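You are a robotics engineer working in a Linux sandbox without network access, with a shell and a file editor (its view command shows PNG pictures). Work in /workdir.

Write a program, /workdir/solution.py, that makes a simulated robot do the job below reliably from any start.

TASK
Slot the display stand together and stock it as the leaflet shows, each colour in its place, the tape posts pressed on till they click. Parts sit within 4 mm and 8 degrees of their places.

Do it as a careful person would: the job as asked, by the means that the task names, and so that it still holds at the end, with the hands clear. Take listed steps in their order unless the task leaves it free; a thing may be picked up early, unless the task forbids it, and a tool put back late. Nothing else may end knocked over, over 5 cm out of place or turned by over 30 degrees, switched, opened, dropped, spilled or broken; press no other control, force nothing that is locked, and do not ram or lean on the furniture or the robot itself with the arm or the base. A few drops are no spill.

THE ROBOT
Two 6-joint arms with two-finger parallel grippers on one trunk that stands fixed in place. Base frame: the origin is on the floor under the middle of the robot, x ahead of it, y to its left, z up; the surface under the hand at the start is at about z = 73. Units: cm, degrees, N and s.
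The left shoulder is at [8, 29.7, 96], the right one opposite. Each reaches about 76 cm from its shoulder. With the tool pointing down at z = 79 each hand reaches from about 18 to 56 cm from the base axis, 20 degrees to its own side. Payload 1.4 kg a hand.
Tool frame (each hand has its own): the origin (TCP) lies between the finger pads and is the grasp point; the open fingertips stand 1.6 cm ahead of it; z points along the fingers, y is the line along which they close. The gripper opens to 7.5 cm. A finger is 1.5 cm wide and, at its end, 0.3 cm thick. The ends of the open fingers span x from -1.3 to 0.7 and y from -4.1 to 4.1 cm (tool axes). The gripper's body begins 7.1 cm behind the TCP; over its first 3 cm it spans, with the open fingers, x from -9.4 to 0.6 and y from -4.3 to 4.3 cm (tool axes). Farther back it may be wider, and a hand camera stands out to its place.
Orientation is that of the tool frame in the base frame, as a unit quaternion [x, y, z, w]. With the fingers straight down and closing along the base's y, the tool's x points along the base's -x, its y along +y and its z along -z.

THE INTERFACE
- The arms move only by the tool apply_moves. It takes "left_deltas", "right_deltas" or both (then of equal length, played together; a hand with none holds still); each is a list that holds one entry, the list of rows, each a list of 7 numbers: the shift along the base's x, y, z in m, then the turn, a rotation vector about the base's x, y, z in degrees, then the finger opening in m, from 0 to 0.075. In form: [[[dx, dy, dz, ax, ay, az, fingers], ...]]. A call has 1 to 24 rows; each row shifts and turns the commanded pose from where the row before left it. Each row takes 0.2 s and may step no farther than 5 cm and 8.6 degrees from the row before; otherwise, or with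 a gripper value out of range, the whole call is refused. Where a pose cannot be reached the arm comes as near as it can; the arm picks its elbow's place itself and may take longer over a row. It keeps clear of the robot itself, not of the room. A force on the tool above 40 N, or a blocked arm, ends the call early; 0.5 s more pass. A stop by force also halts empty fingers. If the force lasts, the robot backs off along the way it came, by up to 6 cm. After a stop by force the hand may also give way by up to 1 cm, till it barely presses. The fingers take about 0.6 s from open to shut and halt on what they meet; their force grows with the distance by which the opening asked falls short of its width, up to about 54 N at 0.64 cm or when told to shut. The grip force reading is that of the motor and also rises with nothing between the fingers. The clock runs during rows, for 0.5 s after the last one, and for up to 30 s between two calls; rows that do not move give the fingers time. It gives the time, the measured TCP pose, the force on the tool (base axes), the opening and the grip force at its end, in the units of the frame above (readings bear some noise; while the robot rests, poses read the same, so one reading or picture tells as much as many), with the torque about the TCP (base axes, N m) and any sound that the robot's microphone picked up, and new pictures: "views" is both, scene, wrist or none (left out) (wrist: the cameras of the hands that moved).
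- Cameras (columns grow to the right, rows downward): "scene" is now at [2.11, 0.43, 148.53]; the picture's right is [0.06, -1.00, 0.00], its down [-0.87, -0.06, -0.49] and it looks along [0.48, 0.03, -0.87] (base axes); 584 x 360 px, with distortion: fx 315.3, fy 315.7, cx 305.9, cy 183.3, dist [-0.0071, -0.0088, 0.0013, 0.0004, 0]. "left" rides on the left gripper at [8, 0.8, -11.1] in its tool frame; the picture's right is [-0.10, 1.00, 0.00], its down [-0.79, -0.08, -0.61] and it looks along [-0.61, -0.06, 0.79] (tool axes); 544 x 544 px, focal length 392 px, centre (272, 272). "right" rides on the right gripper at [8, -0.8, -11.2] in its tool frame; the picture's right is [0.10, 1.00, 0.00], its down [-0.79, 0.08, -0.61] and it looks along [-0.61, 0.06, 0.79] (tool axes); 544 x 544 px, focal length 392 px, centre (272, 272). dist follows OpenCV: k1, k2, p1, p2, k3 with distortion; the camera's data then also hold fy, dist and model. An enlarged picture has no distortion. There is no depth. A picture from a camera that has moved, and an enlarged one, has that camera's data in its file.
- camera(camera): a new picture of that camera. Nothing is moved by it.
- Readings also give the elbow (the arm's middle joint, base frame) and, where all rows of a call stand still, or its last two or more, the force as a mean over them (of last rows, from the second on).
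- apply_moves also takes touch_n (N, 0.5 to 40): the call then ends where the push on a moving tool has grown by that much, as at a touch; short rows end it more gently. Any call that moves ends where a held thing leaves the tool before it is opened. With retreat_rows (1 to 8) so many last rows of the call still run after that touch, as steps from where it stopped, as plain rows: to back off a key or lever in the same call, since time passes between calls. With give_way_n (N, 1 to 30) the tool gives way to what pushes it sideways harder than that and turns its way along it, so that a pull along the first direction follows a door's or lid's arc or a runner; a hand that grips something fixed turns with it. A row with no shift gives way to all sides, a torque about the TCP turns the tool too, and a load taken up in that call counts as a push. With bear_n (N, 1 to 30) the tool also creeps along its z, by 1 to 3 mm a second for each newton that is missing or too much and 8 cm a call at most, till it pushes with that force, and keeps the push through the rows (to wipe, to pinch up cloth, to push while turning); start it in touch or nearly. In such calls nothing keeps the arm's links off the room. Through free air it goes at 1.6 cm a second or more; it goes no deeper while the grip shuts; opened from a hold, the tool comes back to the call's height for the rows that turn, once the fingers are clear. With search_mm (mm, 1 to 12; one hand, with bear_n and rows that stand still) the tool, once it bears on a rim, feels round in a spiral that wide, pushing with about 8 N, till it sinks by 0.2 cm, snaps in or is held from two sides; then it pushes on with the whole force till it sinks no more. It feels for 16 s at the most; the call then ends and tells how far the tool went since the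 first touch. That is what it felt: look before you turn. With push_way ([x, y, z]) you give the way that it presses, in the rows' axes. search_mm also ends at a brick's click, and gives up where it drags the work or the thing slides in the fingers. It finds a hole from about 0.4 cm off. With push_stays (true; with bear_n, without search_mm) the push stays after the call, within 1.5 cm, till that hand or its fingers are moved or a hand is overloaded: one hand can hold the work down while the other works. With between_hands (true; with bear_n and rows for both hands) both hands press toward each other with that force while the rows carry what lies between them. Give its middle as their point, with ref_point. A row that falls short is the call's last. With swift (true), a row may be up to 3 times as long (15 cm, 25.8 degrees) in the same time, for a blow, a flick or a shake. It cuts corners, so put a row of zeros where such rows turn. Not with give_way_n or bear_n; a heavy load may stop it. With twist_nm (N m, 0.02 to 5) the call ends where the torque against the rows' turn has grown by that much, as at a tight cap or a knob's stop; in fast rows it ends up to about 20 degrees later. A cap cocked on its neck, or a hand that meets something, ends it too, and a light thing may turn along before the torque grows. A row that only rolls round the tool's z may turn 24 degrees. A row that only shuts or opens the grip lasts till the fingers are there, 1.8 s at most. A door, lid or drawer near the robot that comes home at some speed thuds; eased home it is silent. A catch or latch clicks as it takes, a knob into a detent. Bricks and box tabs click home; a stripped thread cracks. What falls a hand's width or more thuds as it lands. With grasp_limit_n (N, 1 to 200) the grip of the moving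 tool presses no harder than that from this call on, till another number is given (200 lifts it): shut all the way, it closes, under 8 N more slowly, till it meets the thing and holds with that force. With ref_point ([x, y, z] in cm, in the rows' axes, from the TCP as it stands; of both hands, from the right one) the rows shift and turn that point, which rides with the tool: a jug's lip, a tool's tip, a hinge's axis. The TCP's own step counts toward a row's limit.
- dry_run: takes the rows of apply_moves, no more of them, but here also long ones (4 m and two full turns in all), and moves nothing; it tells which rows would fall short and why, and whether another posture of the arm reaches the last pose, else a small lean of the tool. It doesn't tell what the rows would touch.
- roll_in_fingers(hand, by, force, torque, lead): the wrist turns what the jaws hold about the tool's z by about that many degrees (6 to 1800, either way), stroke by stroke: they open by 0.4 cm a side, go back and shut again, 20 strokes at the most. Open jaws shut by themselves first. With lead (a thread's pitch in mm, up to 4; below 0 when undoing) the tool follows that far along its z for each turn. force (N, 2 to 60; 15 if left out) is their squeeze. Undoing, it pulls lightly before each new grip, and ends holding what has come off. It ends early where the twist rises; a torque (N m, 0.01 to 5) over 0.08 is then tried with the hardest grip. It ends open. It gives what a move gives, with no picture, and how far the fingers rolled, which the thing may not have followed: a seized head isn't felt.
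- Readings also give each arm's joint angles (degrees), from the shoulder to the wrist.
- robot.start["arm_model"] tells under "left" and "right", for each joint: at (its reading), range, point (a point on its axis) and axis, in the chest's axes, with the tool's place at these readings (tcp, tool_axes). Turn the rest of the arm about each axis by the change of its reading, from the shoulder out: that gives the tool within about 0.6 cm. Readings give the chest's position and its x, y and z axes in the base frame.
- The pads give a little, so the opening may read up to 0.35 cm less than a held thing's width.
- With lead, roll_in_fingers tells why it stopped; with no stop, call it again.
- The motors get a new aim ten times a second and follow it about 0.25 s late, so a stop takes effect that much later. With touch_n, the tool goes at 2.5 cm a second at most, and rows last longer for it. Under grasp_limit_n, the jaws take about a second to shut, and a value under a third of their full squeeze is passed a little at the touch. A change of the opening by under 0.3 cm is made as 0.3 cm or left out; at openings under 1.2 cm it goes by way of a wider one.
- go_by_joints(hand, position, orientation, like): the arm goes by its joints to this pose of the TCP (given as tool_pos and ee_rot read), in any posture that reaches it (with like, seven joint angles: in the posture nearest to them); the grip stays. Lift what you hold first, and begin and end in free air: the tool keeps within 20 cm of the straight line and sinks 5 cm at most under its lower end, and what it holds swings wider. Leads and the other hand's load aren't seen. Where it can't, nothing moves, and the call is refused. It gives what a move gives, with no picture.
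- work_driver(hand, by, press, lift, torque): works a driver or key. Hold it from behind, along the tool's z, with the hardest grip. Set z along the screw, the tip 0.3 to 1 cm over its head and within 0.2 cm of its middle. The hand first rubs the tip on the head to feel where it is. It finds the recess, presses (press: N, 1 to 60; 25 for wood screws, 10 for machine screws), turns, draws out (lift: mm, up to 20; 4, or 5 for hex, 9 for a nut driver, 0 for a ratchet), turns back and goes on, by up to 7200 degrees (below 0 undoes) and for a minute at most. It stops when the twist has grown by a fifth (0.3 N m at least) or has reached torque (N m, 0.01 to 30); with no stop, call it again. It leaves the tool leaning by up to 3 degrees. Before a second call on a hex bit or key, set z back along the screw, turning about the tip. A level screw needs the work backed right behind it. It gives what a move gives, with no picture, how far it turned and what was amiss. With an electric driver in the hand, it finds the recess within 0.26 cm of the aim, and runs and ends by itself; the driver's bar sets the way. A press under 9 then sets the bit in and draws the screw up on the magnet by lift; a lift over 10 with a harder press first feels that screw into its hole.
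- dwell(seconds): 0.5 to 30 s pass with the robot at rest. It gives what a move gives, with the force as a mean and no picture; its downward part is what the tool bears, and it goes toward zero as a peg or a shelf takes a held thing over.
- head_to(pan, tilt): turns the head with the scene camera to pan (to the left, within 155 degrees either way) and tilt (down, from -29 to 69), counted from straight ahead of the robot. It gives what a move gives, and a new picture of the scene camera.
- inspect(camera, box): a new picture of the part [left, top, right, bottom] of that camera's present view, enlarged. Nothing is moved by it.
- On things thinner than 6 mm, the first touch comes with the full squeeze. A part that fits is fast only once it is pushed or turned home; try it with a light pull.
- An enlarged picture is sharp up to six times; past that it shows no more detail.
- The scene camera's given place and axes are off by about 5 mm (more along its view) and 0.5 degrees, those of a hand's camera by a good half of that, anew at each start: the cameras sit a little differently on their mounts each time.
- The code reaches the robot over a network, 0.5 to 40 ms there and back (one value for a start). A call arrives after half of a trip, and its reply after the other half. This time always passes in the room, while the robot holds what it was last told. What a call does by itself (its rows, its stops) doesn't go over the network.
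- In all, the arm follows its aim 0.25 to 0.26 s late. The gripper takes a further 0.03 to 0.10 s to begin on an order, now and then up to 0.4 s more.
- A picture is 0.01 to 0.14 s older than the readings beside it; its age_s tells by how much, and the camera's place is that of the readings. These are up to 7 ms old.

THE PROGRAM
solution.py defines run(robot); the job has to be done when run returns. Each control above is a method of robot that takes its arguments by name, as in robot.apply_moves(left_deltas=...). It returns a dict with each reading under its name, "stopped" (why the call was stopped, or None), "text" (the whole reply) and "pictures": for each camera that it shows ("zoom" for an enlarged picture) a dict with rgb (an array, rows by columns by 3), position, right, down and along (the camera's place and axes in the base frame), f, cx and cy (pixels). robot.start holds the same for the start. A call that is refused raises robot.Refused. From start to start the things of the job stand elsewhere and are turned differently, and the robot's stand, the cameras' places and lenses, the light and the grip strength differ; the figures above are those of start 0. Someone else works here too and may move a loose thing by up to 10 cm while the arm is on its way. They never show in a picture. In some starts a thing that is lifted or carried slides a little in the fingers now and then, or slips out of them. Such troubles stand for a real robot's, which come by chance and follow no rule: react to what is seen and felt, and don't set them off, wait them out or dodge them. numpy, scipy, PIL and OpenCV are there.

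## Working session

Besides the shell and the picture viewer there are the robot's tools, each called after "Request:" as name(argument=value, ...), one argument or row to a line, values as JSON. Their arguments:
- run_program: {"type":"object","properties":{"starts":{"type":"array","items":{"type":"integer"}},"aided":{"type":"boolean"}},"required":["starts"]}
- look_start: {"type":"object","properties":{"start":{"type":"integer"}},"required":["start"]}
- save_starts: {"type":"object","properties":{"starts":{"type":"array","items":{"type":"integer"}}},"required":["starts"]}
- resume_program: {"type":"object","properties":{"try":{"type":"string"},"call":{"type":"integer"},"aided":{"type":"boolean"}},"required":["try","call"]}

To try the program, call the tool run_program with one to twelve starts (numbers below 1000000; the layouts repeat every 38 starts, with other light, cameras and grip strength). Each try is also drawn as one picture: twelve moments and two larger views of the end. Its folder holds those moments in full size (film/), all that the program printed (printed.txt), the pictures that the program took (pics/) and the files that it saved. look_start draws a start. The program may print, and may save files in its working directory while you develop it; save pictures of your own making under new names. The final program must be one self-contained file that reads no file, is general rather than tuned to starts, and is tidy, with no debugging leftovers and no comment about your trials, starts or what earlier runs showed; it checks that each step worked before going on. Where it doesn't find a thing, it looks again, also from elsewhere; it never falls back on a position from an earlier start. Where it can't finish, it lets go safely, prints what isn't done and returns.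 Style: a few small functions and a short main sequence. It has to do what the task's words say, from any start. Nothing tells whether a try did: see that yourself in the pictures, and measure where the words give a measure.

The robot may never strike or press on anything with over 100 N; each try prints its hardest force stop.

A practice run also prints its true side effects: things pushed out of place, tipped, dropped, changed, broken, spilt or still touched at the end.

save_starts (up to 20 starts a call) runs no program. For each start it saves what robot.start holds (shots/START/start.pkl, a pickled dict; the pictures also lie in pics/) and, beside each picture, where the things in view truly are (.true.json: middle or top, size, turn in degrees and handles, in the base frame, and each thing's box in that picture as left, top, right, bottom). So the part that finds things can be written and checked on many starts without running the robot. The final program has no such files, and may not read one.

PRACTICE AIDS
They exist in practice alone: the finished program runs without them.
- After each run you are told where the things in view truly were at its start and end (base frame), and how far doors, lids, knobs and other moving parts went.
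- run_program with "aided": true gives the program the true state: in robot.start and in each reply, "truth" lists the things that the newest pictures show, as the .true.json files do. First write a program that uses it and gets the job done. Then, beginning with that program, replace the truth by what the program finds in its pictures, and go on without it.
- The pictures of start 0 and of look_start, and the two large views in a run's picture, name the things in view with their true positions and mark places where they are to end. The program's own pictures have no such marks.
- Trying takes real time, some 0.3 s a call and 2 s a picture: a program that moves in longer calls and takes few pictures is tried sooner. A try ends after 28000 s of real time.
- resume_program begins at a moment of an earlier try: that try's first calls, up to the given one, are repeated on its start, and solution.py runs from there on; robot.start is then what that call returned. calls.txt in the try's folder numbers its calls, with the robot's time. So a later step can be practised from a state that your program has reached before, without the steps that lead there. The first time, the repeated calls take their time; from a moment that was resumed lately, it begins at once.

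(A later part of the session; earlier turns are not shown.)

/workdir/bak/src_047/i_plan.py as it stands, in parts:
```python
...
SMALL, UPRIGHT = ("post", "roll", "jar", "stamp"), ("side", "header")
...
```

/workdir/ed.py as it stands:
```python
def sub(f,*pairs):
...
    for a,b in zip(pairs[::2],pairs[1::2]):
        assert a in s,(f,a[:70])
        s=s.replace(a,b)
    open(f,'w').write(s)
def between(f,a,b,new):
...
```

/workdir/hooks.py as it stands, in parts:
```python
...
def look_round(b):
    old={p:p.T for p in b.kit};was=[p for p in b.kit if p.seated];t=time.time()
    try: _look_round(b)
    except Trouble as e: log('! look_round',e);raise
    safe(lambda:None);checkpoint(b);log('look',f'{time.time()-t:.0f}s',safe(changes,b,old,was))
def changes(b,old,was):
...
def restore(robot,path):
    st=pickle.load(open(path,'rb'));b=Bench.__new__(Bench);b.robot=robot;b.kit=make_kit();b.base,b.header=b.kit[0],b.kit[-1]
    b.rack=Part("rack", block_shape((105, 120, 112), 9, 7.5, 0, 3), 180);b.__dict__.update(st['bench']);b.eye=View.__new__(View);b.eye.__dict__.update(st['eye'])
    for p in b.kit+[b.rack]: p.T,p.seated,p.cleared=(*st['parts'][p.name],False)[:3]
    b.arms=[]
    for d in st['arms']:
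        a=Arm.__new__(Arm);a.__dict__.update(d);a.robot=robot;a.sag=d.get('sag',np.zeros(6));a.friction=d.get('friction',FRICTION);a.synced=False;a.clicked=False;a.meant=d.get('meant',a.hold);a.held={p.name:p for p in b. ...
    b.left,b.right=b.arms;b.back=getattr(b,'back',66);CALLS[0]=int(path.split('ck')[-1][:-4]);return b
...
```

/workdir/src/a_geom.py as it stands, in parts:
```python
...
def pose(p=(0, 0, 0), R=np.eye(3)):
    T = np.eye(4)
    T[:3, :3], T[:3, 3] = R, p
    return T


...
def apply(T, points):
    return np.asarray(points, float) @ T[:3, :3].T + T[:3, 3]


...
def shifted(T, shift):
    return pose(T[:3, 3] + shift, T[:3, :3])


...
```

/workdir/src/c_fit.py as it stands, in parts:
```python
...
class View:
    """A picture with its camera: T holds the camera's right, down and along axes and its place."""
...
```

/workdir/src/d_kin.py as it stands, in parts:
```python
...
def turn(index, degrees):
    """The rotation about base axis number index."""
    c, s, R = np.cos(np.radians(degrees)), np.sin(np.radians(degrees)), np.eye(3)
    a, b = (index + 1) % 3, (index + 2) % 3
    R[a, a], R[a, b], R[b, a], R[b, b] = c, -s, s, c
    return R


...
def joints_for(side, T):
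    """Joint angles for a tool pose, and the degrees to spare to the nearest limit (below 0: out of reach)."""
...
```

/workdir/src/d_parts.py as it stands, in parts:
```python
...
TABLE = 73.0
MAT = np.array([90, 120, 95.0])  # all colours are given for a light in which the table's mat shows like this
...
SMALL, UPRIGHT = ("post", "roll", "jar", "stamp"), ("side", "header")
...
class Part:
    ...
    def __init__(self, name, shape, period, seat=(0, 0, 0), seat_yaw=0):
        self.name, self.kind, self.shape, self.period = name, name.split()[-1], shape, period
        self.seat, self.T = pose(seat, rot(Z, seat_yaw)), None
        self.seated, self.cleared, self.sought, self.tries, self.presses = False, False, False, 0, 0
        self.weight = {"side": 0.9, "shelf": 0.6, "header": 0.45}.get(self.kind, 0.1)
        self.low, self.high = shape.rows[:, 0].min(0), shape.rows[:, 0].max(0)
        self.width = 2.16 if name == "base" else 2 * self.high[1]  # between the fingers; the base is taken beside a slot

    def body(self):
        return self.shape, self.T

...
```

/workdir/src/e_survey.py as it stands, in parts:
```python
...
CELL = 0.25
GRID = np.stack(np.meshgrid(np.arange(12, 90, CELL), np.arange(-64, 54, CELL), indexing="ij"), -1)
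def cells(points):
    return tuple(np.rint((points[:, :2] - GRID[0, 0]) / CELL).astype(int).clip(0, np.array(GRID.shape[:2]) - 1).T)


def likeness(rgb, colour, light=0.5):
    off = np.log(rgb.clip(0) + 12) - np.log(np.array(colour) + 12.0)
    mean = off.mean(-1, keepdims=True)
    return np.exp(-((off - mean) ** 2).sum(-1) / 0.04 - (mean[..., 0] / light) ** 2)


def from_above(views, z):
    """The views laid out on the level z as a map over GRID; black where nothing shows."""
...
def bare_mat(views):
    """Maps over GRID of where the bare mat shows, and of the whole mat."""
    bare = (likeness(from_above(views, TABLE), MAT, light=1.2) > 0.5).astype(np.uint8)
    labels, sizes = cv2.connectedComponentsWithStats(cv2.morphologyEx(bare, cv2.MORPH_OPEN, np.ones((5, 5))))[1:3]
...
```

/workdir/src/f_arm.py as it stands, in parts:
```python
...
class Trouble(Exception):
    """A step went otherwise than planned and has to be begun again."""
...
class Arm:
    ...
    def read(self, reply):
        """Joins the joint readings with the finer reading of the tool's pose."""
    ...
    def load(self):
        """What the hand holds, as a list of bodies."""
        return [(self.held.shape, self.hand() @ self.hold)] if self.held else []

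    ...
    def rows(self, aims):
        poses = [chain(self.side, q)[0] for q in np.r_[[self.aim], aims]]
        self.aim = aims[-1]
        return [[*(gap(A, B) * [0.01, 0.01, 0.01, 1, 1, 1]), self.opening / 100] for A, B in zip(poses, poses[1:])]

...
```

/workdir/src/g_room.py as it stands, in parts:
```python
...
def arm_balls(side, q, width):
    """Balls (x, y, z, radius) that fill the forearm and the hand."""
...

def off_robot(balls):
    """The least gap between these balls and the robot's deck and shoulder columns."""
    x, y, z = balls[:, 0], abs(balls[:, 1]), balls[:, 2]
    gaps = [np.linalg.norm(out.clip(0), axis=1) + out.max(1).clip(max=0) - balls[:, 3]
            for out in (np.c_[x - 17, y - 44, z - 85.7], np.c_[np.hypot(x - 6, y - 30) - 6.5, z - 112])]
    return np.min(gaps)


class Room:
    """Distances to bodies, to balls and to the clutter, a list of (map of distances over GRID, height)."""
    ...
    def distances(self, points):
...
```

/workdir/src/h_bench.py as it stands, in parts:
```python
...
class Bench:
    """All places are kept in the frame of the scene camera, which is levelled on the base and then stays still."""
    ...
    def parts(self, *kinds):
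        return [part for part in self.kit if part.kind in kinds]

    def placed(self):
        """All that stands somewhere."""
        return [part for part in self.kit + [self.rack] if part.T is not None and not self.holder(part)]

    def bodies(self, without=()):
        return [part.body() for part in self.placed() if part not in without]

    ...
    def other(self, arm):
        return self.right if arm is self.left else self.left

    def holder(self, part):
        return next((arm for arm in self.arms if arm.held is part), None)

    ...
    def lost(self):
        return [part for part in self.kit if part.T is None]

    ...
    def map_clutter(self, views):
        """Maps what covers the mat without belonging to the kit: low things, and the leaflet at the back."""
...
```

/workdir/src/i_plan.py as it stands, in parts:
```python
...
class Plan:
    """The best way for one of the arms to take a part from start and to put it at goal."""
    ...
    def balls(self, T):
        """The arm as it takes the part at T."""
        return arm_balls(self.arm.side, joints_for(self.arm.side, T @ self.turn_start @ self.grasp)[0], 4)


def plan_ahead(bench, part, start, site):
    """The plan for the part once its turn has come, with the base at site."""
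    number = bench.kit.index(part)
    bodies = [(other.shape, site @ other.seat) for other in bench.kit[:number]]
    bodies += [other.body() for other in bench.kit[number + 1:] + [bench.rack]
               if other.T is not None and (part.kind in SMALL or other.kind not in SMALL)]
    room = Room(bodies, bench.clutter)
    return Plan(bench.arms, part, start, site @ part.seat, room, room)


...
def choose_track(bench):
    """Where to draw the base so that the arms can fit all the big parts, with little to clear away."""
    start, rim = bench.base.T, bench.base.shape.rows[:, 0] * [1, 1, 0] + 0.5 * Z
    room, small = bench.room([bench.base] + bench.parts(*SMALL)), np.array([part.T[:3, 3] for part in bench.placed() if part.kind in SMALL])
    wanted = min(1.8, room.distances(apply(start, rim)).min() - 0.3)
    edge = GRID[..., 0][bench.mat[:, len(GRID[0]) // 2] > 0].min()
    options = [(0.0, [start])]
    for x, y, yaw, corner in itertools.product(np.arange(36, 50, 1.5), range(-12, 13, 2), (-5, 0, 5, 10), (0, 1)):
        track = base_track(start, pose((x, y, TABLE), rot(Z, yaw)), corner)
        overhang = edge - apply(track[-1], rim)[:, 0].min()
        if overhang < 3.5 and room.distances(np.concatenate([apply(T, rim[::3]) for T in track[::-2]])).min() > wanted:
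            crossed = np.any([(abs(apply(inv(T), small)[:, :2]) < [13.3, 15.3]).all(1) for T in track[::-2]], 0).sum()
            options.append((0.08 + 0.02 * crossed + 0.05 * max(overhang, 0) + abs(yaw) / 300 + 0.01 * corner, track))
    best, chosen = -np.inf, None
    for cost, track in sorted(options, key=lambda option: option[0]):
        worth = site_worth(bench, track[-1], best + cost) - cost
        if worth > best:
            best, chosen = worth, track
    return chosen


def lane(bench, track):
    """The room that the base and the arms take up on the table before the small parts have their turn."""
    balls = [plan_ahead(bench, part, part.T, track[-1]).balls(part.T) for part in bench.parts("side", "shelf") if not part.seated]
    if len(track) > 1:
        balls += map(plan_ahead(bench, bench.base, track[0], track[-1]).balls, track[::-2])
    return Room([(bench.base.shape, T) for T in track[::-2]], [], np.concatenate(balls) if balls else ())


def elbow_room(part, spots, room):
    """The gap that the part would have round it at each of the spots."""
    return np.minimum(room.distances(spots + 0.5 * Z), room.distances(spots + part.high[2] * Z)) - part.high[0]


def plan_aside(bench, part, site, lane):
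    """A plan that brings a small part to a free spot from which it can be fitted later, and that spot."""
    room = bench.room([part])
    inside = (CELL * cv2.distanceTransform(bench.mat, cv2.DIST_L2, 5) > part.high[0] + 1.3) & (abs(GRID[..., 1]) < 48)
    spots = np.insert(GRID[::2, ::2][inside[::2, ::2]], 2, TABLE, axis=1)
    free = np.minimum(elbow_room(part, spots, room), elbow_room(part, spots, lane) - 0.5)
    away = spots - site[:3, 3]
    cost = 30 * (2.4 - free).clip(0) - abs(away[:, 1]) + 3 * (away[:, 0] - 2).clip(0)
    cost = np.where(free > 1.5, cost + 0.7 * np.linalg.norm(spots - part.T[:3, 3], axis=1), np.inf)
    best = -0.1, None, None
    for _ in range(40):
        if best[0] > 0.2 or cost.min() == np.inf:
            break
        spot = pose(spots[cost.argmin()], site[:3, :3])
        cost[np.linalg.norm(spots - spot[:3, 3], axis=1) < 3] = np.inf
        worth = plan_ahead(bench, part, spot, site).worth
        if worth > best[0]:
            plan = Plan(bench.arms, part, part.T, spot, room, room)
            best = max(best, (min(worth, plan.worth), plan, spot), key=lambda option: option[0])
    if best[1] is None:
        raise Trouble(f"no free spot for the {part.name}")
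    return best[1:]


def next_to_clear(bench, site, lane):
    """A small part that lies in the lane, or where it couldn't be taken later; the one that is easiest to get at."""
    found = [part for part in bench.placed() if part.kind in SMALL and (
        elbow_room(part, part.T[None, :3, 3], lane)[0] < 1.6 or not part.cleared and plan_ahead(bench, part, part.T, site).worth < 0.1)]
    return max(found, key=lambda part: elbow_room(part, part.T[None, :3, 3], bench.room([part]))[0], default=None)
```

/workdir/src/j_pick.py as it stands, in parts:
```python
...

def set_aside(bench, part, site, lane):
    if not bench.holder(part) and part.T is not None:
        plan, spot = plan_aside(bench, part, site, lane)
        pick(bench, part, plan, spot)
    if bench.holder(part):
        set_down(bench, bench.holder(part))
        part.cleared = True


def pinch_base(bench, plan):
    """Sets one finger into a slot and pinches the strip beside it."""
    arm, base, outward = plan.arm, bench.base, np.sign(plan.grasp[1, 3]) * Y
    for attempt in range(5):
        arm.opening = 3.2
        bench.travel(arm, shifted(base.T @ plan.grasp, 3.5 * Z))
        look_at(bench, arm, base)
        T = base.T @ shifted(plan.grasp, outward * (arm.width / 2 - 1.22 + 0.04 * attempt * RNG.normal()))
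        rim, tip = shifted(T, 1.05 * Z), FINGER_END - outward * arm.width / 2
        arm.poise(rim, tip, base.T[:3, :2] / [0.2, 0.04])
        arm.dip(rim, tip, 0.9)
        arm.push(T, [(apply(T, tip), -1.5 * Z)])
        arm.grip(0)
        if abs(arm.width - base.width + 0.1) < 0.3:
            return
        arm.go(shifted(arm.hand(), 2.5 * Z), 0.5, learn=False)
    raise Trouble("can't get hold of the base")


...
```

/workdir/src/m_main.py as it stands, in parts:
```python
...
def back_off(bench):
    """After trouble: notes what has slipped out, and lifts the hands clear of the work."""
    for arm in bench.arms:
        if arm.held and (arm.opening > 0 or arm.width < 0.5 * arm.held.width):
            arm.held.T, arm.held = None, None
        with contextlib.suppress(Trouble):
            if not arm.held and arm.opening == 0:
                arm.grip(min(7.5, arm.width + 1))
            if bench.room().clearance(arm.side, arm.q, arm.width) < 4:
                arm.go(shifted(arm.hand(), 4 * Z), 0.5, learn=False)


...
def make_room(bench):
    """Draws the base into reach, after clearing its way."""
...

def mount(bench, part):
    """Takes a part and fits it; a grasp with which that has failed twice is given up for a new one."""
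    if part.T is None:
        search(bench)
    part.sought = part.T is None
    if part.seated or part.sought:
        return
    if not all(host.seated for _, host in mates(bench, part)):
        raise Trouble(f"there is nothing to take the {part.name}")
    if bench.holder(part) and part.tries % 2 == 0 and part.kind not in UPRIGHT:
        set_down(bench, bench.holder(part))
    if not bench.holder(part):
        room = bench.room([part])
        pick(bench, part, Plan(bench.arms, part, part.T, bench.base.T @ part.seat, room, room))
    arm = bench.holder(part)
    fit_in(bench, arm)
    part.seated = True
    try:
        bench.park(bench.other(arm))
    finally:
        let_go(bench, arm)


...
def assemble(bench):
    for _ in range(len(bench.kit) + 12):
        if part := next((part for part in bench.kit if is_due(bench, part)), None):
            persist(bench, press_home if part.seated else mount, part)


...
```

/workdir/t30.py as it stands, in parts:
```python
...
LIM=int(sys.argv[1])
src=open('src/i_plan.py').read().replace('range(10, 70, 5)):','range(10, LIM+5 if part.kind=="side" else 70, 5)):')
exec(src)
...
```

View /workdir/o.png

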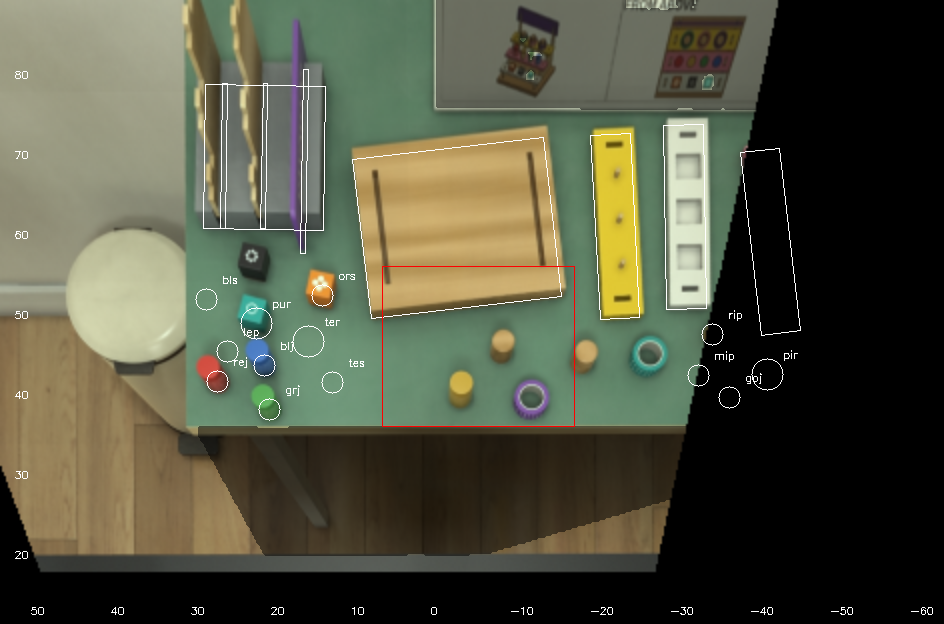

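```bash
cd /workdir; cat src/e_survey.py; cat > t36.py <<'EOF'
__name__='x';exec(open('/workdir/t32.py').read())
import re
cks=sorted(glob.glob('/workdir/runs/050_start52/ck*.pkl'),key=lambda s:int(re.findall(r'\d+',s)[-1]))
print(cks)
ims=[]
for c in (cks[0],cks[-1]):
    b=restore(None,c)
    im=np.dstack([b.mat*120]*3).astype(np.uint8)
    im[b.clutter[0][0]<.1]=(255,0,0);im[b.clutter[1][0]<.1]=(255,255,0)
    ims.append(im[::-1,::-1])
    print(GRID[b.clutter[0][0]<.1].min(0),GRID[b.clutter[0][0]<.1].max(0))
Image.fromarray(np.hstack(ims)).save('/workdir/o.png')
EOF
python3 t36.py
```

```text
# ---------------------------------------------------------------- finding things on the table

CELL = 0.25
GRID = np.stack(np.meshgrid(np.arange(12, 90, CELL), np.arange(-64, 54, CELL), indexing="ij"), -1)


def cells(points):
    return tuple(np.rint((points[:, :2] - GRID[0, 0]) / CELL).astype(int).clip(0, np.array(GRID.shape[:2]) - 1).T)


def likeness(rgb, colour, light=0.5):
    off = np.log(rgb.clip(0) + 12) - np.log(np.array(colour) + 12.0)
    mean = off.mean(-1, keepdims=True)
    return np.exp(-((off - mean) ** 2).sum(-1) / 0.04 - (mean[..., 0] / light) ** 2)


def from_above(views, z):
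    """The views laid out on the level z as a map over GRID; black where nothing shows."""
    points = np.dstack([GRID, np.full(GRID.shape[:2], z)])
    total, weight = 0, 1e-6
    for view in views:
        pixels = view.pixels(points)
        shows = view.sample(view.free, pixels)[..., None].astype(np.float32)
        total, weight = total + shows * view.sample(view.smooth, pixels), weight + shows
    return total / weight


def mat_gain(rgb):
    """What brings a picture that shows the mat to the usual light."""
    red, green, blue = rgb.reshape(-1, 3).T + 1.0
    mat = (green > 1.06 * red) & (green > 1.04 * blue) & (green < 1.7 * red) & (green > 35)
    return MAT / np.median(rgb.reshape(-1, 3)[mat], 0) if mat.mean() > 0.01 else np.ones(3)


def footprint(part, yaw, margin):
    reach = int((np.hypot(*part.high[:2]) + 1.5) / CELL)
    offsets = np.stack(np.meshgrid(*[np.arange(-reach, reach + 1) * CELL] * 2, indexing="ij"), -1) @ rot(Z, yaw)[:2, :2]
    if part.period == 0:
        radius = np.linalg.norm(offsets, axis=2)
        return ((radius < part.high[0] + margin) & (radius >= (part.kind == "roll") * (1.6 - margin))).astype(np.float32)
    return (abs(offsets) < part.high[:2] + margin).all(2).astype(np.float32)


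def likely_poses(views, part, level, allowed, count):
    """Places where a patch of the part's colour and size stands out."""
    alike = likeness(from_above(views, level + part.high[2] * (1 if part.kind != "header" else 0.8)), part.shape.tint)
    yaws = {0: [0], 90: [0, 22, 45, 67]}.get(part.period, np.arange(-40, 41, 4))
    scores = []
    for yaw in yaws:
        inside = footprint(part, yaw, 0)
        around = footprint(part, yaw, 1.4) - footprint(part, yaw, 0.5)
        scores.append(cv2.filter2D(alike.astype(np.float32), -1, inside / inside.sum() - 0.8 * around / around.sum()))
    best, found = np.max(scores, 0) * allowed, []
    while len(found) < count and best.max() > 0.06:
        cell = np.unravel_index(best.argmax(), best.shape)
        found.append((best[cell], pose(np.r_[GRID[cell], level], rot(Z, yaws[np.argmax([s[cell] for s in scores])]))))
        best[np.linalg.norm(GRID - GRID[cell], axis=2) < 2.5] = 0
    return found


def resting_doubt(part, shift, turn):
    return doubt([shift, shift, 0], [0, 0, turn if part.period else 0])


def find(views, part, others, mat):
    """The part's pose on the mat or in the rack, or None."""
    level, free, results = TABLE + 0.6 * (part.kind == "header"), mat.astype(float), []
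    for other in others:
        local = apply(inv(other.T), np.dstack([GRID, np.full(GRID.shape[:2], other.T[2, 3])]))
        free[(abs(local[..., :2]) < other.high[:2] + 0.3).all(2)] = 0
    for score, T in likely_poses(views, part, level, free, 4):
        for turned in (T @ pose(R=rot(Z, yaw)) for yaw in ((0, 15, 30, 45, 60, 75) if part.period == 90 else (0,))):
            if not results or score > 0.4 * results[0][0]:
                play, match = locate(views, [(part.shape, turned)], T[:3, 3],
                                     resting_doubt(part, 0.5, 6 if part.period == 90 else 2), [other.body() for other in others])
                results.append((score, match, play.motion() @ turned))
    score, match, T = max(results, key=lambda r: r[0] + 1.5 * r[1], default=(0, 0, None))
    return T if match > 0.5 else None


def bare_mat(views):
    """Maps over GRID of where the bare mat shows, and of the whole mat."""
    bare = (likeness(from_above(views, TABLE), MAT, light=1.2) > 0.5).astype(np.uint8)
    labels, sizes = cv2.connectedComponentsWithStats(cv2.morphologyEx(bare, cv2.MORPH_OPEN, np.ones((5, 5))))[1:3]
    covered = np.argwhere(np.isin(labels, 1 + np.nonzero(sizes[1:, -1] > 40 / CELL ** 2)[0]))
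    return bare, cv2.fillConvexPoly(0 * bare, cv2.convexHull(covered[:, ::-1].astype(np.int32)), 1)
['/workdir/runs/050_start52/ck38.pkl', '/workdir/runs/050_start52/ck62.pkl', '/workdir/runs/050_start52/ck83.pkl', '/workdir/runs/050_start52/ck104.pkl', '/workdir/runs/050_start52/ck128.pkl', '/workdir/runs/050_start52/ck161.pkl', '/workdir/runs/050_start52/ck184.pkl', '/workdir/runs/050_start52/ck208.pkl', '/workdir/runs/050_start52/ck226.pkl', '/workdir/runs/050_start52/ck243.pkl', '/workdir/runs/050_start52/ck261.pkl', '/workdir/runs/050_start52/ck279.pkl', '/workdir/runs/050_start52/ck297.pkl']
[ 20.5 -64. ] [89.75 29.  ]
[ 20.5 -64. ] [89.75 29.  ]
```

View /workdir/o.png

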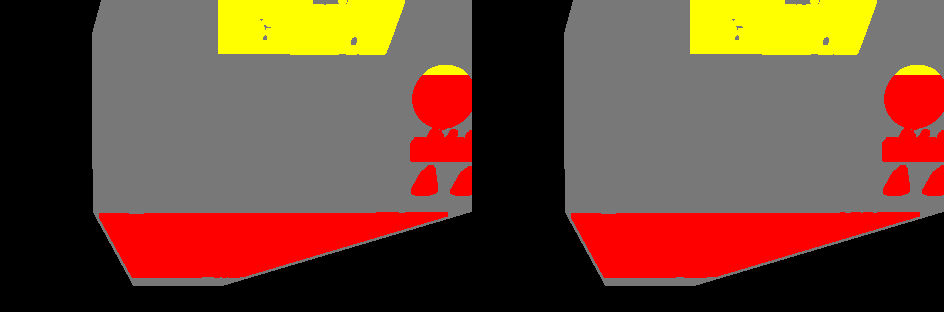

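```bash
cd /workdir; ls runs | tail -70 | tr '\n' ' '; ls runs/050_start52/pics | head -20; head -20 runs/050_start52/calls.txt; grep -n "DECK" src/*; df -h . | tail -1; nproc
```

```text
029_start22 030_start22 031_start22 032_start22 033_start22 034_start22 035_start22 036_start22 037_start3 038_start14 038_start29 038_start3 038_start5 039_start14 039_start21 039_start3 039_start32 040_start32 041_start10 041_start11 041_start12 041_start13 041_start4 041_start6 041_start7 041_start9 042_start4 042_start7 043_start10 043_start11 043_start12 043_start13 043_start15 043_start16 043_start6 043_start9 044_start15 045_start17 045_start18 045_start20 045_start23 045_start24 045_start25 045_start26 045_start28 045_start31 045_start33 045_start35 045_start36 046_start28 047_start10 047_start18 047_start25 047_start26 047_start28 047_start33 047_start35 047_start36 048_start26 049_start26 050_start39 050_start40 050_start41 050_start46 050_start52 050_start57 050_start59 050_start65 050_start68 050_start70 000_left.json
000_left.png
000_right.json
000_right.png
000_scene.json
000_scene.png
003_scene.json
003_scene.png
004_zoom.json
004_zoom.png
005_zoom.json
005_zoom.png
006_zoom.json
006_zoom.png
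007_zoom.json
007_zoom.png
008_zoom.json
008_zoom.png
009_zoom.json
009_zoom.png
1 2.0 s go_by_joints
2 3.1 s go_by_joints
3 4.3 s head_to
4 4.3 s inspect
5 4.3 s inspect
6 4.4 s inspect
7 4.4 s inspect
8 4.5 s inspect
9 4.5 s inspect
10 4.5 s inspect
11 4.6 s inspect
12 4.6 s inspect
13 21.4 s apply_moves
14 21.5 s inspect
15 24.9 s apply_moves
16 25.0 s camera
17 25.0 s camera
18 27.7 s apply_moves
19 27.7 s camera
20 31.6 s apply_moves
src/c_fit.py:80:DECK = Shape((40, 40, 40), 1)  # the robot's own deck, which hides the table's front from a hand camera above it
src/c_fit.py:81:DECK.boxes = [[(-20, -44, 0), (17, 44, 85.7)]]
src/c_fit.py:134:    for shape, T in list(bodies) + list(others) + [(DECK, np.eye(4))]:
src/k_fit_in.py:13:        hidden = DECK.hides((T @ watcher.mount)[:3, 3], target[None] - [2, 0, 2])[0]
/dev/vda        252G   18G   65G  21% /
2
```

```bash
cd /workdir; cat > t37.py <<'EOF'
__name__='x';exec(open('/workdir/t32.py').read())
import re
def first_views(run):
    cks=sorted(glob.glob(f'{run}/ck*.pkl'),key=lambda s:int(re.findall(r'\d+',s)[-1]))
    if not cks: return None,None
    b=restore(None,cks[0]);vs=[]
    for n in range(4,20):
        f=f'{run}/pics/{n:03d}_zoom.png'
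        if not os.path.exists(f): break
        vs.append(View(load(f),b.gain));vs[-1].T=b.eye.T
    return b,vs
if 'go' in sys.argv:
  ims=[]
  for run in sorted(glob.glob('/workdir/runs/04[1357]_*')+glob.glob('/workdir/runs/050_*')+glob.glob('/workdir/runs/038_*')):
    b,vs=first_views(run)
    if not vs: continue
    top=from_above(vs,TABLE);pickle.dump(top.astype(np.float32),open('/tmp/w/top_'+os.path.basename(run)+'.pkl','wb'))
EOF
time python3 t37.py go; ls /tmp/w/top_* | wc -l
cat > t38.py <<'EOF'
__name__='x';exec(open('/workdir/t32.py').read())
ims=[]
for f in sorted(glob.glob('/tmp/w/top_*.pkl')):
    top=pickle.load(open(f,'rb'));from_above=lambda v,z:top
    bare,mat=bare_mat(None);l=likeness(top,MAT,light=1.2)
    im=top.clip(0,255).astype(np.uint8).copy();im[(l>.5)]=(255,120,0);im[l>.75]=(0,170,0)
    im[cv2.morphologyEx(mat,cv2.MORPH_GRADIENT,np.ones((4,4)))>0]=(255,0,255)
    im=cv2.resize(im[::-1,::-1],None,fx=.45,fy=.45,interpolation=cv2.INTER_AREA);cv2.putText(im,f[11:-4],(2,10),0,.35,(255,255,255));ims.append(im)
while len(ims)%8: ims.append(0*ims[0])
Image.fromarray(np.vstack([np.hstack(ims[i:i+8]) for i in range(0,len(ims),8)])).save('/workdir/o.png')
EOF
python3 t38.py
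```

```text
49
real	0m11.742s
user	0m10.779s
sys	0m0.301s
```

View /workdir/o.png

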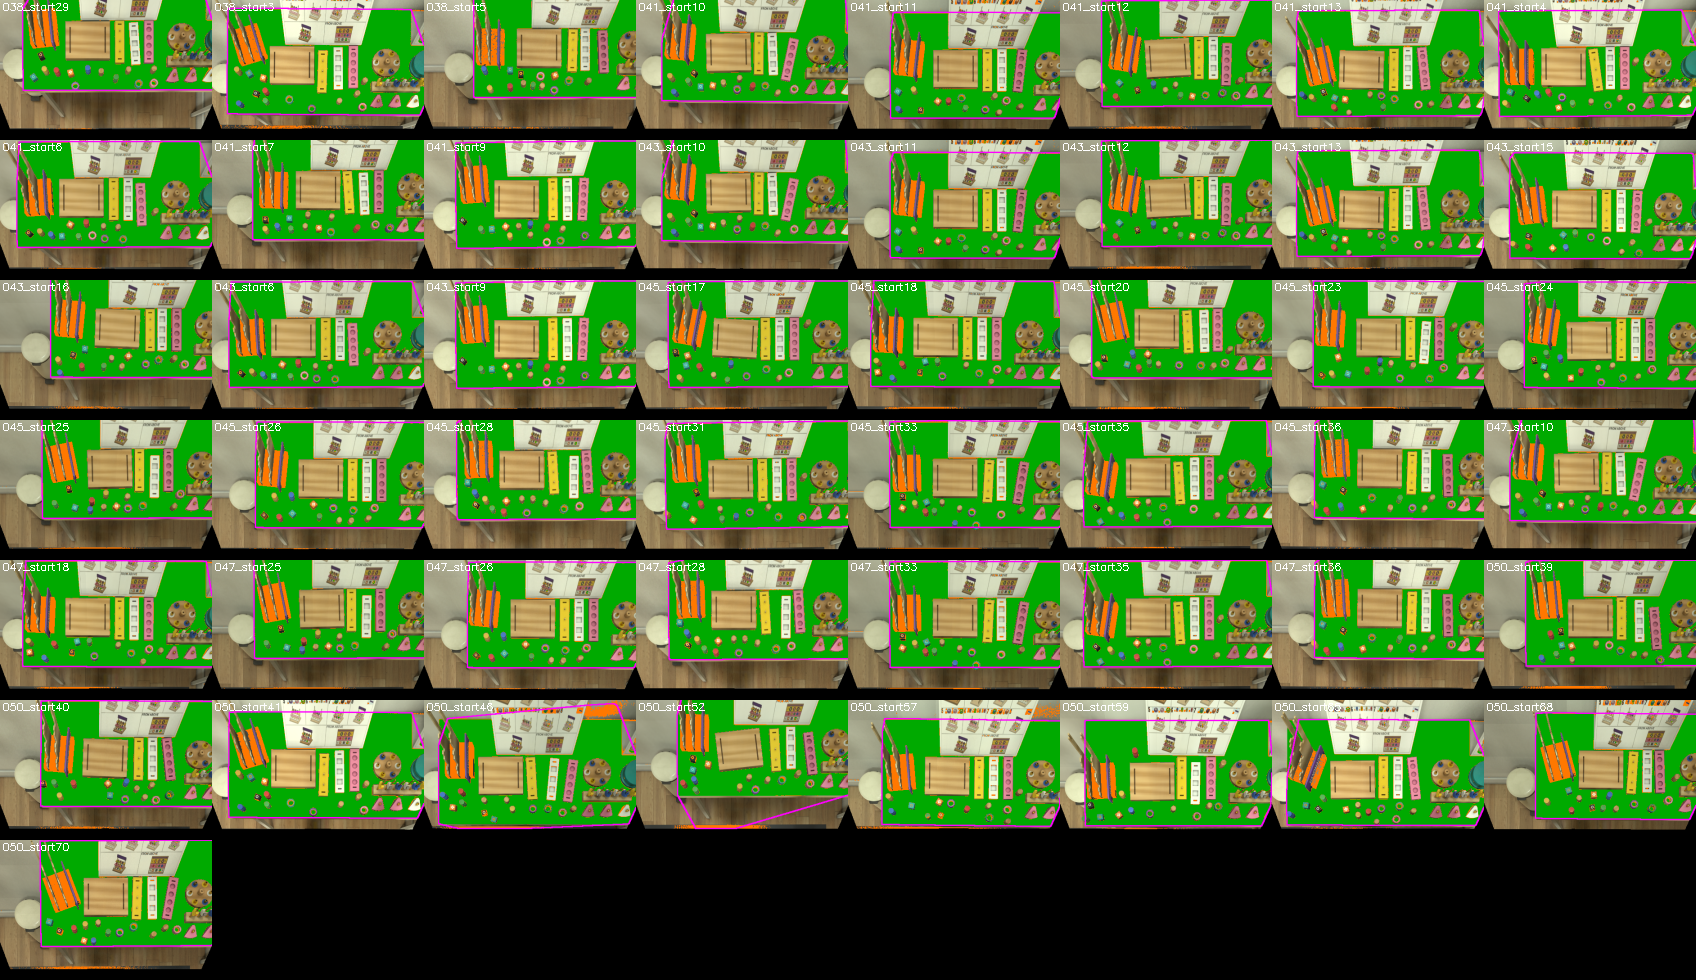

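```bash
cd /workdir; cp -r src bak/src_050b; cat > /tmp/e.py <<'EOF'
from ed import *
sub('e_survey.py','''    bare = (likeness(from_above(views, TABLE), MAT, light=1.2) > 0.5).astype(np.uint8)
    labels, sizes = cv2.connectedComponentsWithStats(cv2.morphologyEx(bare, cv2.MORPH_OPEN, np.ones((5, 5))))[1:3]
''','''    alike = likeness(from_above(views, TABLE), MAT, light=1.2)
    bare, surely = np.uint8(alike > 0.5), np.uint8(alike > 0.78)
    labels, sizes = cv2.connectedComponentsWithStats(cv2.morphologyEx(surely, cv2.MORPH_OPEN, np.ones((5, 5))))[1:3]
''')
sub('g_room.py','''def off_robot(balls):
    """The least gap between these balls and the robot's deck and shoulder columns."""''','''def off_robot(balls):
    """The least gap between these balls and a margin round the robot's deck and shoulder columns."""''',
'    return np.min(gaps)\n','    return np.min(gaps) - 1\n')
sub('i_plan.py','''def plan_ahead(''','''def plan_now(bench, part, without=()):
    room = bench.room([part, *without])
    return Plan(bench.arms, part, part.T, bench.base.T @ part.seat, room, room)


def plan_ahead(''')
sub('i_plan.py','''    best = -0.1, None, None
''','''    best = 0, None, None
''','''    if best[1] is None:
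        raise Trouble(f"no free spot for the {part.name}")
    return best[1:]
''','''    return best[1:]
''','''"""A plan that brings a small part to a free spot from which it can be fitted later, and that spot."""''','''"""A plan that brings a small part to a free spot from which it can be fitted later, and that spot; None if there is none."""''')
open('/workdir/src/i_plan.py','a').write('''

def hindrance(bench, part):
    """The loose small part that hinders most in fitting this one, which may be the part itself, and the room to keep free."""
    others = [other for other in bench.loose() if other is not part]
    plan = plan_now(bench, part, others)
    if plan.worth < plan_now(bench, part).worth + 0.05:
        return part, Room([bench.base.body()], [])
    free = Room([bench.base.body()], [], plan.balls(part.T))
    return min(others, key=lambda other: elbow_room(other, other.T[None, :3, 3], free)[0]), free
''')
sub('h_bench.py','''    def bodies(self''','''    def loose(self):
        """The small parts that lie on the table."""
        return [part for part in self.placed() if part.kind in SMALL and not part.seated]

    def bodies(self''')
sub('i_plan.py','''np.array([part.T[:3, 3] for part in bench.placed() if part.kind in SMALL])''','''np.array([part.T[:3, 3] for part in bench.loose()])''',
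'''    found = [part for part in bench.placed() if part.kind in SMALL and (
        elbow_room(part, part.T[None, :3, 3], lane)[0] < 1.6 or not part.cleared and plan_ahead(bench, part, part.T, site).worth < 0.1)]
''','''    found = [part for part in bench.loose() if elbow_room(part, part.T[None, :3, 3], lane)[0] < 1.6
             or not part.cleared and plan_ahead(bench, part, part.T, site).worth < 0.1]
''')
EOF
python3 /tmp/e.py; cat ed.py
```

```text
def sub(f,*pairs):
    f='/workdir/'+('src/' if f[1]=='_' else '')+f;s=open(f).read()
    for a,b in zip(pairs[::2],pairs[1::2]):
        assert a in s,(f,a[:70])
        s=s.replace(a,b)
    open(f,'w').write(s)
def between(f,a,b,new):
    f='/workdir/'+('src/' if f[1]=='_' else '')+f;s=open(f).read();i=s.index(a);j=s.index(b,i+1) if b else len(s);open(f,'w').write(s[:i]+new+s[j:])
```

```bash
cd /workdir; cat > /tmp/e.py <<'EOF'
from ed import *
between('i_plan.py','\n\ndef hindrance',None,'')
sub('i_plan.py','''def plan_now(bench, part, without=()):
    room = bench.room([part, *without])
''','''def plan_now(bench, part):
    room = bench.room([part])
''')
between('i_plan.py','def lane(','def elbow_room','''def lane(bench, track):
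    """The room that the base and the arms take up on the table before the small parts have their turn."""
    balls = [np.zeros((0, 4))]
    for part in bench.parts("side", "shelf"):
        if not part.seated and part.T is not None:
            plan = plan_ahead(bench, part, part.T, track[-1])
            balls += [plan.balls(part.T @ plan.turn_start), plan.balls(track[-1] @ part.seat @ plan.turn_goal)]
    if len(track) > 1:
        plan = plan_ahead(bench, bench.base, track[0], track[-1])
        balls += [plan.balls(T @ plan.turn_start) for T in track[::-2]]
    return Room([(bench.base.shape, T) for T in track[::-2]], [], np.concatenate(balls))


''')
sub('i_plan.py','''        """The arm as it takes the part at T."""
        return arm_balls(self.arm.side, joints_for(self.arm.side, T @ self.turn_start @ self.grasp)[0], 4)''','''        """The arm as it holds the part at T."""
        return arm_balls(self.arm.side, joints_for(self.arm.side, T @ self.grasp)[0], 4)''')
between('i_plan.py','def plan_aside(','def next_to_clear','''def plan_aside(bench, part, site, lane, place):
    """A plan (or None) that brings a small part away from place to a spot from which it can be fitted later, and that spot."""
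    room = bench.room([part])
    inside = (CELL * cv2.distanceTransform(bench.mat, cv2.DIST_L2, 5) > part.high[0] + 1.3) & (abs(GRID[..., 1]) < 48)
    spots = np.insert(GRID[::2, ::2][inside[::2, ::2]], 2, TABLE, axis=1)
    spots = spots[np.linalg.norm(spots - place, axis=1) > (2 if np.allclose(place, part.T[:3, 3]) else 8)]
    free = np.minimum(elbow_room(part, spots, room), elbow_room(part, spots, lane) - 0.5)
    away = spots - site[:3, 3]
    cost = 30 * (2.4 - free).clip(0) - abs(away[:, 1]) + 3 * (away[:, 0] - 2).clip(0)
    cost = np.where(free > 1.5, cost + 0.7 * np.linalg.norm(spots - part.T[:3, 3], axis=1), np.inf)
    best, most = (0, None, None), Plan(bench.arms, part, part.T, part.T, room, room).worth
    for _ in range(40):
        if best[0] >= min(0.2, 0.8 * most) or cost.min() == np.inf:
            break
        spot = pose(spots[cost.argmin()], site[:3, :3])
        cost[np.linalg.norm(spots - spot[:3, 3], axis=1) < 3] = np.inf
        worth = plan_ahead(bench, part, spot, site).worth
        if worth > best[0]:
            plan = Plan(bench.arms, part, part.T, spot, room, room)
            best = max(best, (min(worth, plan.worth), plan, spot), key=lambda option: option[0])
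    return best[1:]


''')
between('j_pick.py','def set_aside(','def pinch_base','''def set_aside(bench, part, site, lane):
    """Moves a small part to a free spot or, if it can't be got at, a neighbour of it."""
    if part in bench.loose() and not any(arm.held for arm in bench.arms):
        for other in sorted(bench.loose(), key=lambda other: np.linalg.norm(other.T[:3, 3] - part.T[:3, 3]))[:4]:
            plan, spot = plan_aside(bench, other, site, lane, part.T[:3, 3])
            if plan:
                pick(bench, other, plan, spot)
                break
        else:
            raise Trouble(f"no free spot for the {part.name}")
    for arm in bench.arms:
        if arm.held:
            arm.held.cleared = True
            set_down(bench, arm)


''')
between('m_main.py','    if bench.holder(part) and part.tries','    arm = bench.holder(part)','''    for arm in bench.arms:
        if arm.held and (arm.held is not part or part.tries % 2 == 0 and part.kind not in UPRIGHT):
            set_down(bench, arm)
    if not bench.holder(part):
        plan, part.picks = plan_now(bench, part), part.picks + 1
        if (plan.worth < 0.08 and part.picks < 4 or part.picks == 5) and make_way(bench, part):
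            return
        pick(bench, part, plan)
''')
sub('m_main.py','''def mount(''','''def make_way(bench, part):
    """Sets aside a small part that is hard to take to its seat from where it lies, or one that is in a big part's way."""
    site, free = bench.base.T, lane(bench, [bench.base.T])
    if other := part if part.kind in SMALL else next_to_clear(bench, site, free):
        set_aside(bench, other, site, free)
    return other


def mount(''')
sub('d_parts.py','''        self.seated, self.cleared, self.sought, self.tries, self.presses = False, False, False, 0, 0
''','''        self.seated = self.cleared = self.sought = False
        self.picks = self.tries = self.presses = 0
''')
EOF
python3 /tmp/e.py
cat > t39.py <<'EOF'
# planner-only simulation: teleporting pick/set_down/draw_base
__name__='x';exec(open('/workdir/t37.py').read())
seed=int(sys.argv[1]);MOVE=float(sys.argv[2]);pat=sys.argv[3:] 
rng=np.random.default_rng(seed)
def shove(b):
    if rng.random()>MOVE: return
    cand=[p for p in b.placed() if not p.seated and p.kind in SMALL+('shelf',)]
    if not cand: return
    p=cand[rng.integers(len(cand))];r=b.room([p])
    for _ in range(30):
        a=rng.uniform(0,7);T=shifted(p.T,rng.uniform(3,10)*np.array([np.cos(a),np.sin(a),0]))
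        fill=np.stack(np.meshgrid(*np.linspace(0.7*p.low,0.7*p.high,9).T),-1).reshape(-1,3);pts=apply(T,np.r_[fill,p.shape.rows[:,0]])
        if b.mat[cells(pts)].all() and r.distances(pts).min()>.8: p.T=T;EV.append(f'~{p.name}');return
def pick(b,p,plan,spot=None):
    W.append((round(plan.worth,2),p.name+('*' if spot is not None else ''),plan.arm.name[0]));plan.arm.held=p;plan.arm.hold=np.eye(4)
    if spot is not None: p.T=spot;EV.append('a' if not b.kit[1].seated else 'A:'+p.name)
def set_down(b,arm): arm.held=None
def let_go(b,arm): arm.held.T=b.base.T@arm.held.seat;arm.held=None
def fit_in(b,arm): pass
def draw_base(b,track): W.append((round(plan_ahead(b,b.base,track[0],track[-1]).worth,2),'base',''));b.base.T=track[-1];EV.append(f'D{track[-1][:2,3]}')
look_round=shove;back_off=lambda b:EV.append('!');Bench.park=lambda b,a:None
seen=set()
for run in sorted(glob.glob('/workdir/runs/04[1357]_*')+glob.glob('/workdir/runs/050_*')+glob.glob('/workdir/runs/03[89]_*'))[::-1]:
    n=int(run.split('start')[1])%38
    if n in seen or pat and str(n) not in pat: continue
    b,vs=first_views(run)
    if not vs or b.lost(): continue
    seen.add(n);b.mat=bare_mat(vs)[1];b.map_clutter(vs);W=[];EV=[];t=time.time()
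    try: make_room(b);assemble(b);res='ok' if all(p.seated for p in b.kit) else 'UNDONE'
    except Trouble as e: res='FAIL '+str(e)
    print(n,res,f'{time.time()-t:.0f}s',' '.join(EV).replace('a a','aa').replace('a a','aa'),[(float(a),c,d) for a,c,d in sorted(W)[:3]],flush=True)
EOF
timeout 570 python3 t39.py 0 0 8 14 10 2>&1 | tail -20
```

```text
14 ok 23s aaaaaaa D[46.5 -4. ] [(0.34, 'teal roll', 'r'), (0.36, 'pink roll', 'r'), (0.37, 'purple roll', 'r')]
8 ok 21s aaaaa D[37.5 12. ] [(0.23, 'teal stamp*', 'r'), (0.3, 'black stamp', 'l'), (0.32, 'black stamp*', 'l')]
10 ok 23s aaaaaaa D[43.5  2. ] [(0.32, 'teal roll', 'r'), (0.35, 'pink roll', 'r'), (0.35, 'purple roll', 'r')]
```

```bash
cd /workdir; export OMP_NUM_THREADS=1 OPENBLAS_NUM_THREADS=1; (timeout 1500 python3 t39.py 1 0.15 $(seq 0 18) > o1.txt 2>&1 &) ; timeout 570 python3 t39.py 2 0.15 $(seq 19 37) > o2.txt 2>&1; sleep 20; cat o1.txt o2.txt | cut -c1-260
```

```text
14 ok 26s aaa ~orange stamp aaaaa D[46.5 -4. ] ~teal stamp ~gold jar ~orange stamp ~black stamp ~teal stamp [(0.16, 'orange stamp', 'l'), (0.34, 'teal roll', 'r'), (0.36, 'pink roll', 'r')]
8 ok 22s aaaaa D[37.5 12. ] ~purple roll ~orange stamp ~teal stamp ~orange stamp ~teal stamp [(0.23, 'teal stamp*', 'r'), (0.3, 'black stamp', 'l'), (0.32, 'black stamp*', 'l')]
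3 ok 23s aaaaa D[36.  8.] ~blue jar ~right post ~teal stamp [(-0.05, 'base', ''), (0.31, 'pink roll', 'l'), (0.38, 'purple roll', 'l')]
2 ok 25s aaaaaa D[42. -6.] ~pink roll ~black stamp ~gold jar ~orange stamp ~teal stamp ~teal stamp [(0.34, 'purple roll', 'r'), (0.37, 'teal roll', 'r'), (0.39, 'pink roll', 'r')]
1 ok 23s aa ~red jar aaaa ~blue jar D[42. -6.] ~gold jar ~pink roll ~gold jar ~green jar ~teal stamp [(0.35, 'pink roll', 'l'), (0.38, 'teal roll', 'r'), (0.39, 'purple roll', 'r')]
18 ok 23s aaaaa D[42.  4.] ~blue jar [(0.35, 'pink roll', 'r'), (0.37, 'purple roll', 'r'), (0.38, 'teal roll', 'l')]
10 ok 22s a ~orange stamp aaaaaa D[43.5  2. ] ~yellow shelf ~teal stamp [(0.32, 'teal roll', 'r'), (0.34, 'purple roll', 'r'), (0.35, 'pink roll', 'r')]
17 ok 22s aaaaa D[40.5 -2. ] ~blue jar [(0.34, 'teal roll', 'r'), (0.35, 'purple roll', 'r'), (0.39, 'pink roll', 'r')]
9 ok 24s aa ~orange stamp aaaa D[40.5  2. ] ~gold jar [(0.37, 'teal roll', 'l'), (0.39, 'pink roll', 'l'), (0.39, 'purple roll', 'r')]
6 ok 22s aa ~white shelf aaaaaaa ~blue jar D[42.  8.] ~teal stamp ~teal stamp ~black stamp ~teal stamp [(0.21, 'left post', 'r'), (0.33, 'pink roll', 'l'), (0.39, 'purple roll', 'l')]
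16 ok 28s aaaaaaaa D[45. -8.] ~right post ~blue jar [(0.37, 'teal roll', 'r'), (0.39, 'pink roll', 'r'), (0.39, 'purple roll', 'r')]
15 ok 21s aaaa D[43.5  4. ] ~pink roll ~blue jar [(0.29, 'teal roll', 'l'), (0.34, 'pink roll', 'r'), (0.35, 'purple roll', 'l')]
13 ok 24s aaaaa D[43.5  4. ] ~teal roll ~middle post ~orange stamp [(0.31, 'teal roll', 'r'), (0.34, 'pink roll', 'l'), (0.36, 'purple roll', 'l')]
12 ok 27s aaaaa ~orange stamp aa D[42. -6.] ~black stamp ~teal stamp ~green jar ~orange stamp ~teal stamp [(0.37, 'teal roll', 'r'), (0.39, 'pink roll', 'r'), (0.4, 'purple roll', 'r')]
11 ok 22s aaaa D[43.5 -4. ] ~black stamp ~middle post [(0.33, 'purple roll', 'r'), (0.33, 'teal roll', 'r'), (0.36, 'pink roll', 'r')]
7 ok 24s aaaaaaa D[45. -6.] ~middle post ~red jar [(0.35, 'teal stamp', 'l'), (0.36, 'teal roll', 'r'), (0.38, 'pink roll', 'r')]
4 ok 22s aaaaa D[45. 10.] ~green jar ~teal stamp [(0.28, 'purple roll', 'r'), (0.3, 'left post', 'r'), (0.31, 'left post*', 'r')]
32 ok 22s aaaa ~right post aaa D[42. -6.] ~orange stamp [(0.37, 'pink roll', 'r'), (0.38, 'teal roll', 'r'), (0.39, 'purple roll', 'r')]
30 ok 24s aaaaaaa D[ 37.5 -10. ] ~purple roll ~left post ~pink roll ~green jar ~orange stamp ~teal stamp ~teal stamp [(0.25, 'header', 'l'), (0.31, 'purple roll', 'l'), (0.35, 'teal roll', 'r')]
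27 ok 17s aa D[43.5 10. ] ~gold jar ~purple roll ~orange stamp [(0.09, 'orange stamp', 'r'), (0.13, 'black stamp', 'l'), (0.18, 'middle post', 'l')]
21 ok 20s aa D[42.  4.] ~black stamp ~green jar A:teal stamp A:black stamp A:teal stamp [(-0.05, 'green jar', 'l'), (0.25, 'black stamp*', 'l'), (0.27, 'teal roll', 'r')]
19 ok 51s aaaaa ~black stamp aa ~teal stamp aaaa ~middle post aa D[42. -2.] ~gold jar [(0.3, 'pink roll', 'r'), (0.31, 'purple roll', 'l'), (0.34, 'pink roll*', 'r')]
36 ok 22s aaaaaa D[46.5 -6. ] ~gold jar ~blue jar ~gold jar [(0.34, 'teal roll', 'l'), (0.36, 'header', 'l'), (0.37, 'pink roll', 'r')]
35 ok 22s aa ~left post aaaaa ~middle post a D[45.  4.] ~red jar [(0.3, 'teal roll', 'r'), (0.35, 'purple roll', 'r'), (0.36, 'pink roll', 'l')]
33 ok 26s aaa ~left post aaaaa ~left post a D[45. -6.] ~pink roll ~green jar ~left post ~teal stamp [(0.34, 'teal roll', 'r'), (0.36, 'purple roll', 'r'), (0.38, 'pink roll', 'r')]
28 ok 21s aaaaaaa D[46.5 -2. ] [(0.33, 'teal roll', 'l'), (0.35, 'pink roll', 'r'), (0.37, 'purple roll', 'r')]
26 ok 24s aaaaaa ~red jar D[40.5 -6. ] ~purple roll ~teal stamp ~orange stamp ~black stamp [(0.38, 'teal roll', 'r'), (0.4, 'pink roll', 'r'), (0.4, 'purple roll', 'r')]
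25 ok 23s aaaaaaaaa D[46.5 -6. ] ~gold jar ~black stamp ~teal stamp [(0.33, 'header', 'l'), (0.34, 'purple roll', 'r'), (0.35, 'teal roll', 'r')]
31 ok 22s aaaaa D[40.5  0. ] [(0.34, 'teal roll', 'r'), (0.37, 'pink roll', 'r'), (0.39, 'purple roll', 'r')]
24 ok 25s a ~white shelf aaa ~left post aaaa D[46.5 -4. ] [(0.34, 'teal roll', 'r'), (0.35, 'purple roll', 'r'), (0.36, 'pink roll', 'r')]
23 ok 22s aaaaa D[40.5 -6. ] ~blue jar ~orange stamp ~green jar ~teal stamp [(0.37, 'teal roll', 'r'), (0.39, 'purple roll', 'r'), (0.4, 'pink roll', 'r')]
20 ok 24s aaaaa ~blue jar aa D[46.5  0. ] ~orange stamp [(0.08, 'orange stamp', 'l'), (0.31, 'purple roll', 'l'), (0.32, 'teal roll', 'r')]
29 ok 23s aaaaaaa ~gold jar aa D[48.  4.] ~black stamp ~teal roll ~green jar ~black stamp [(0.07, 'yellow shelf', 'r'), (0.25, 'header', 'l'), (0.28, 'teal roll', 'r')]
```

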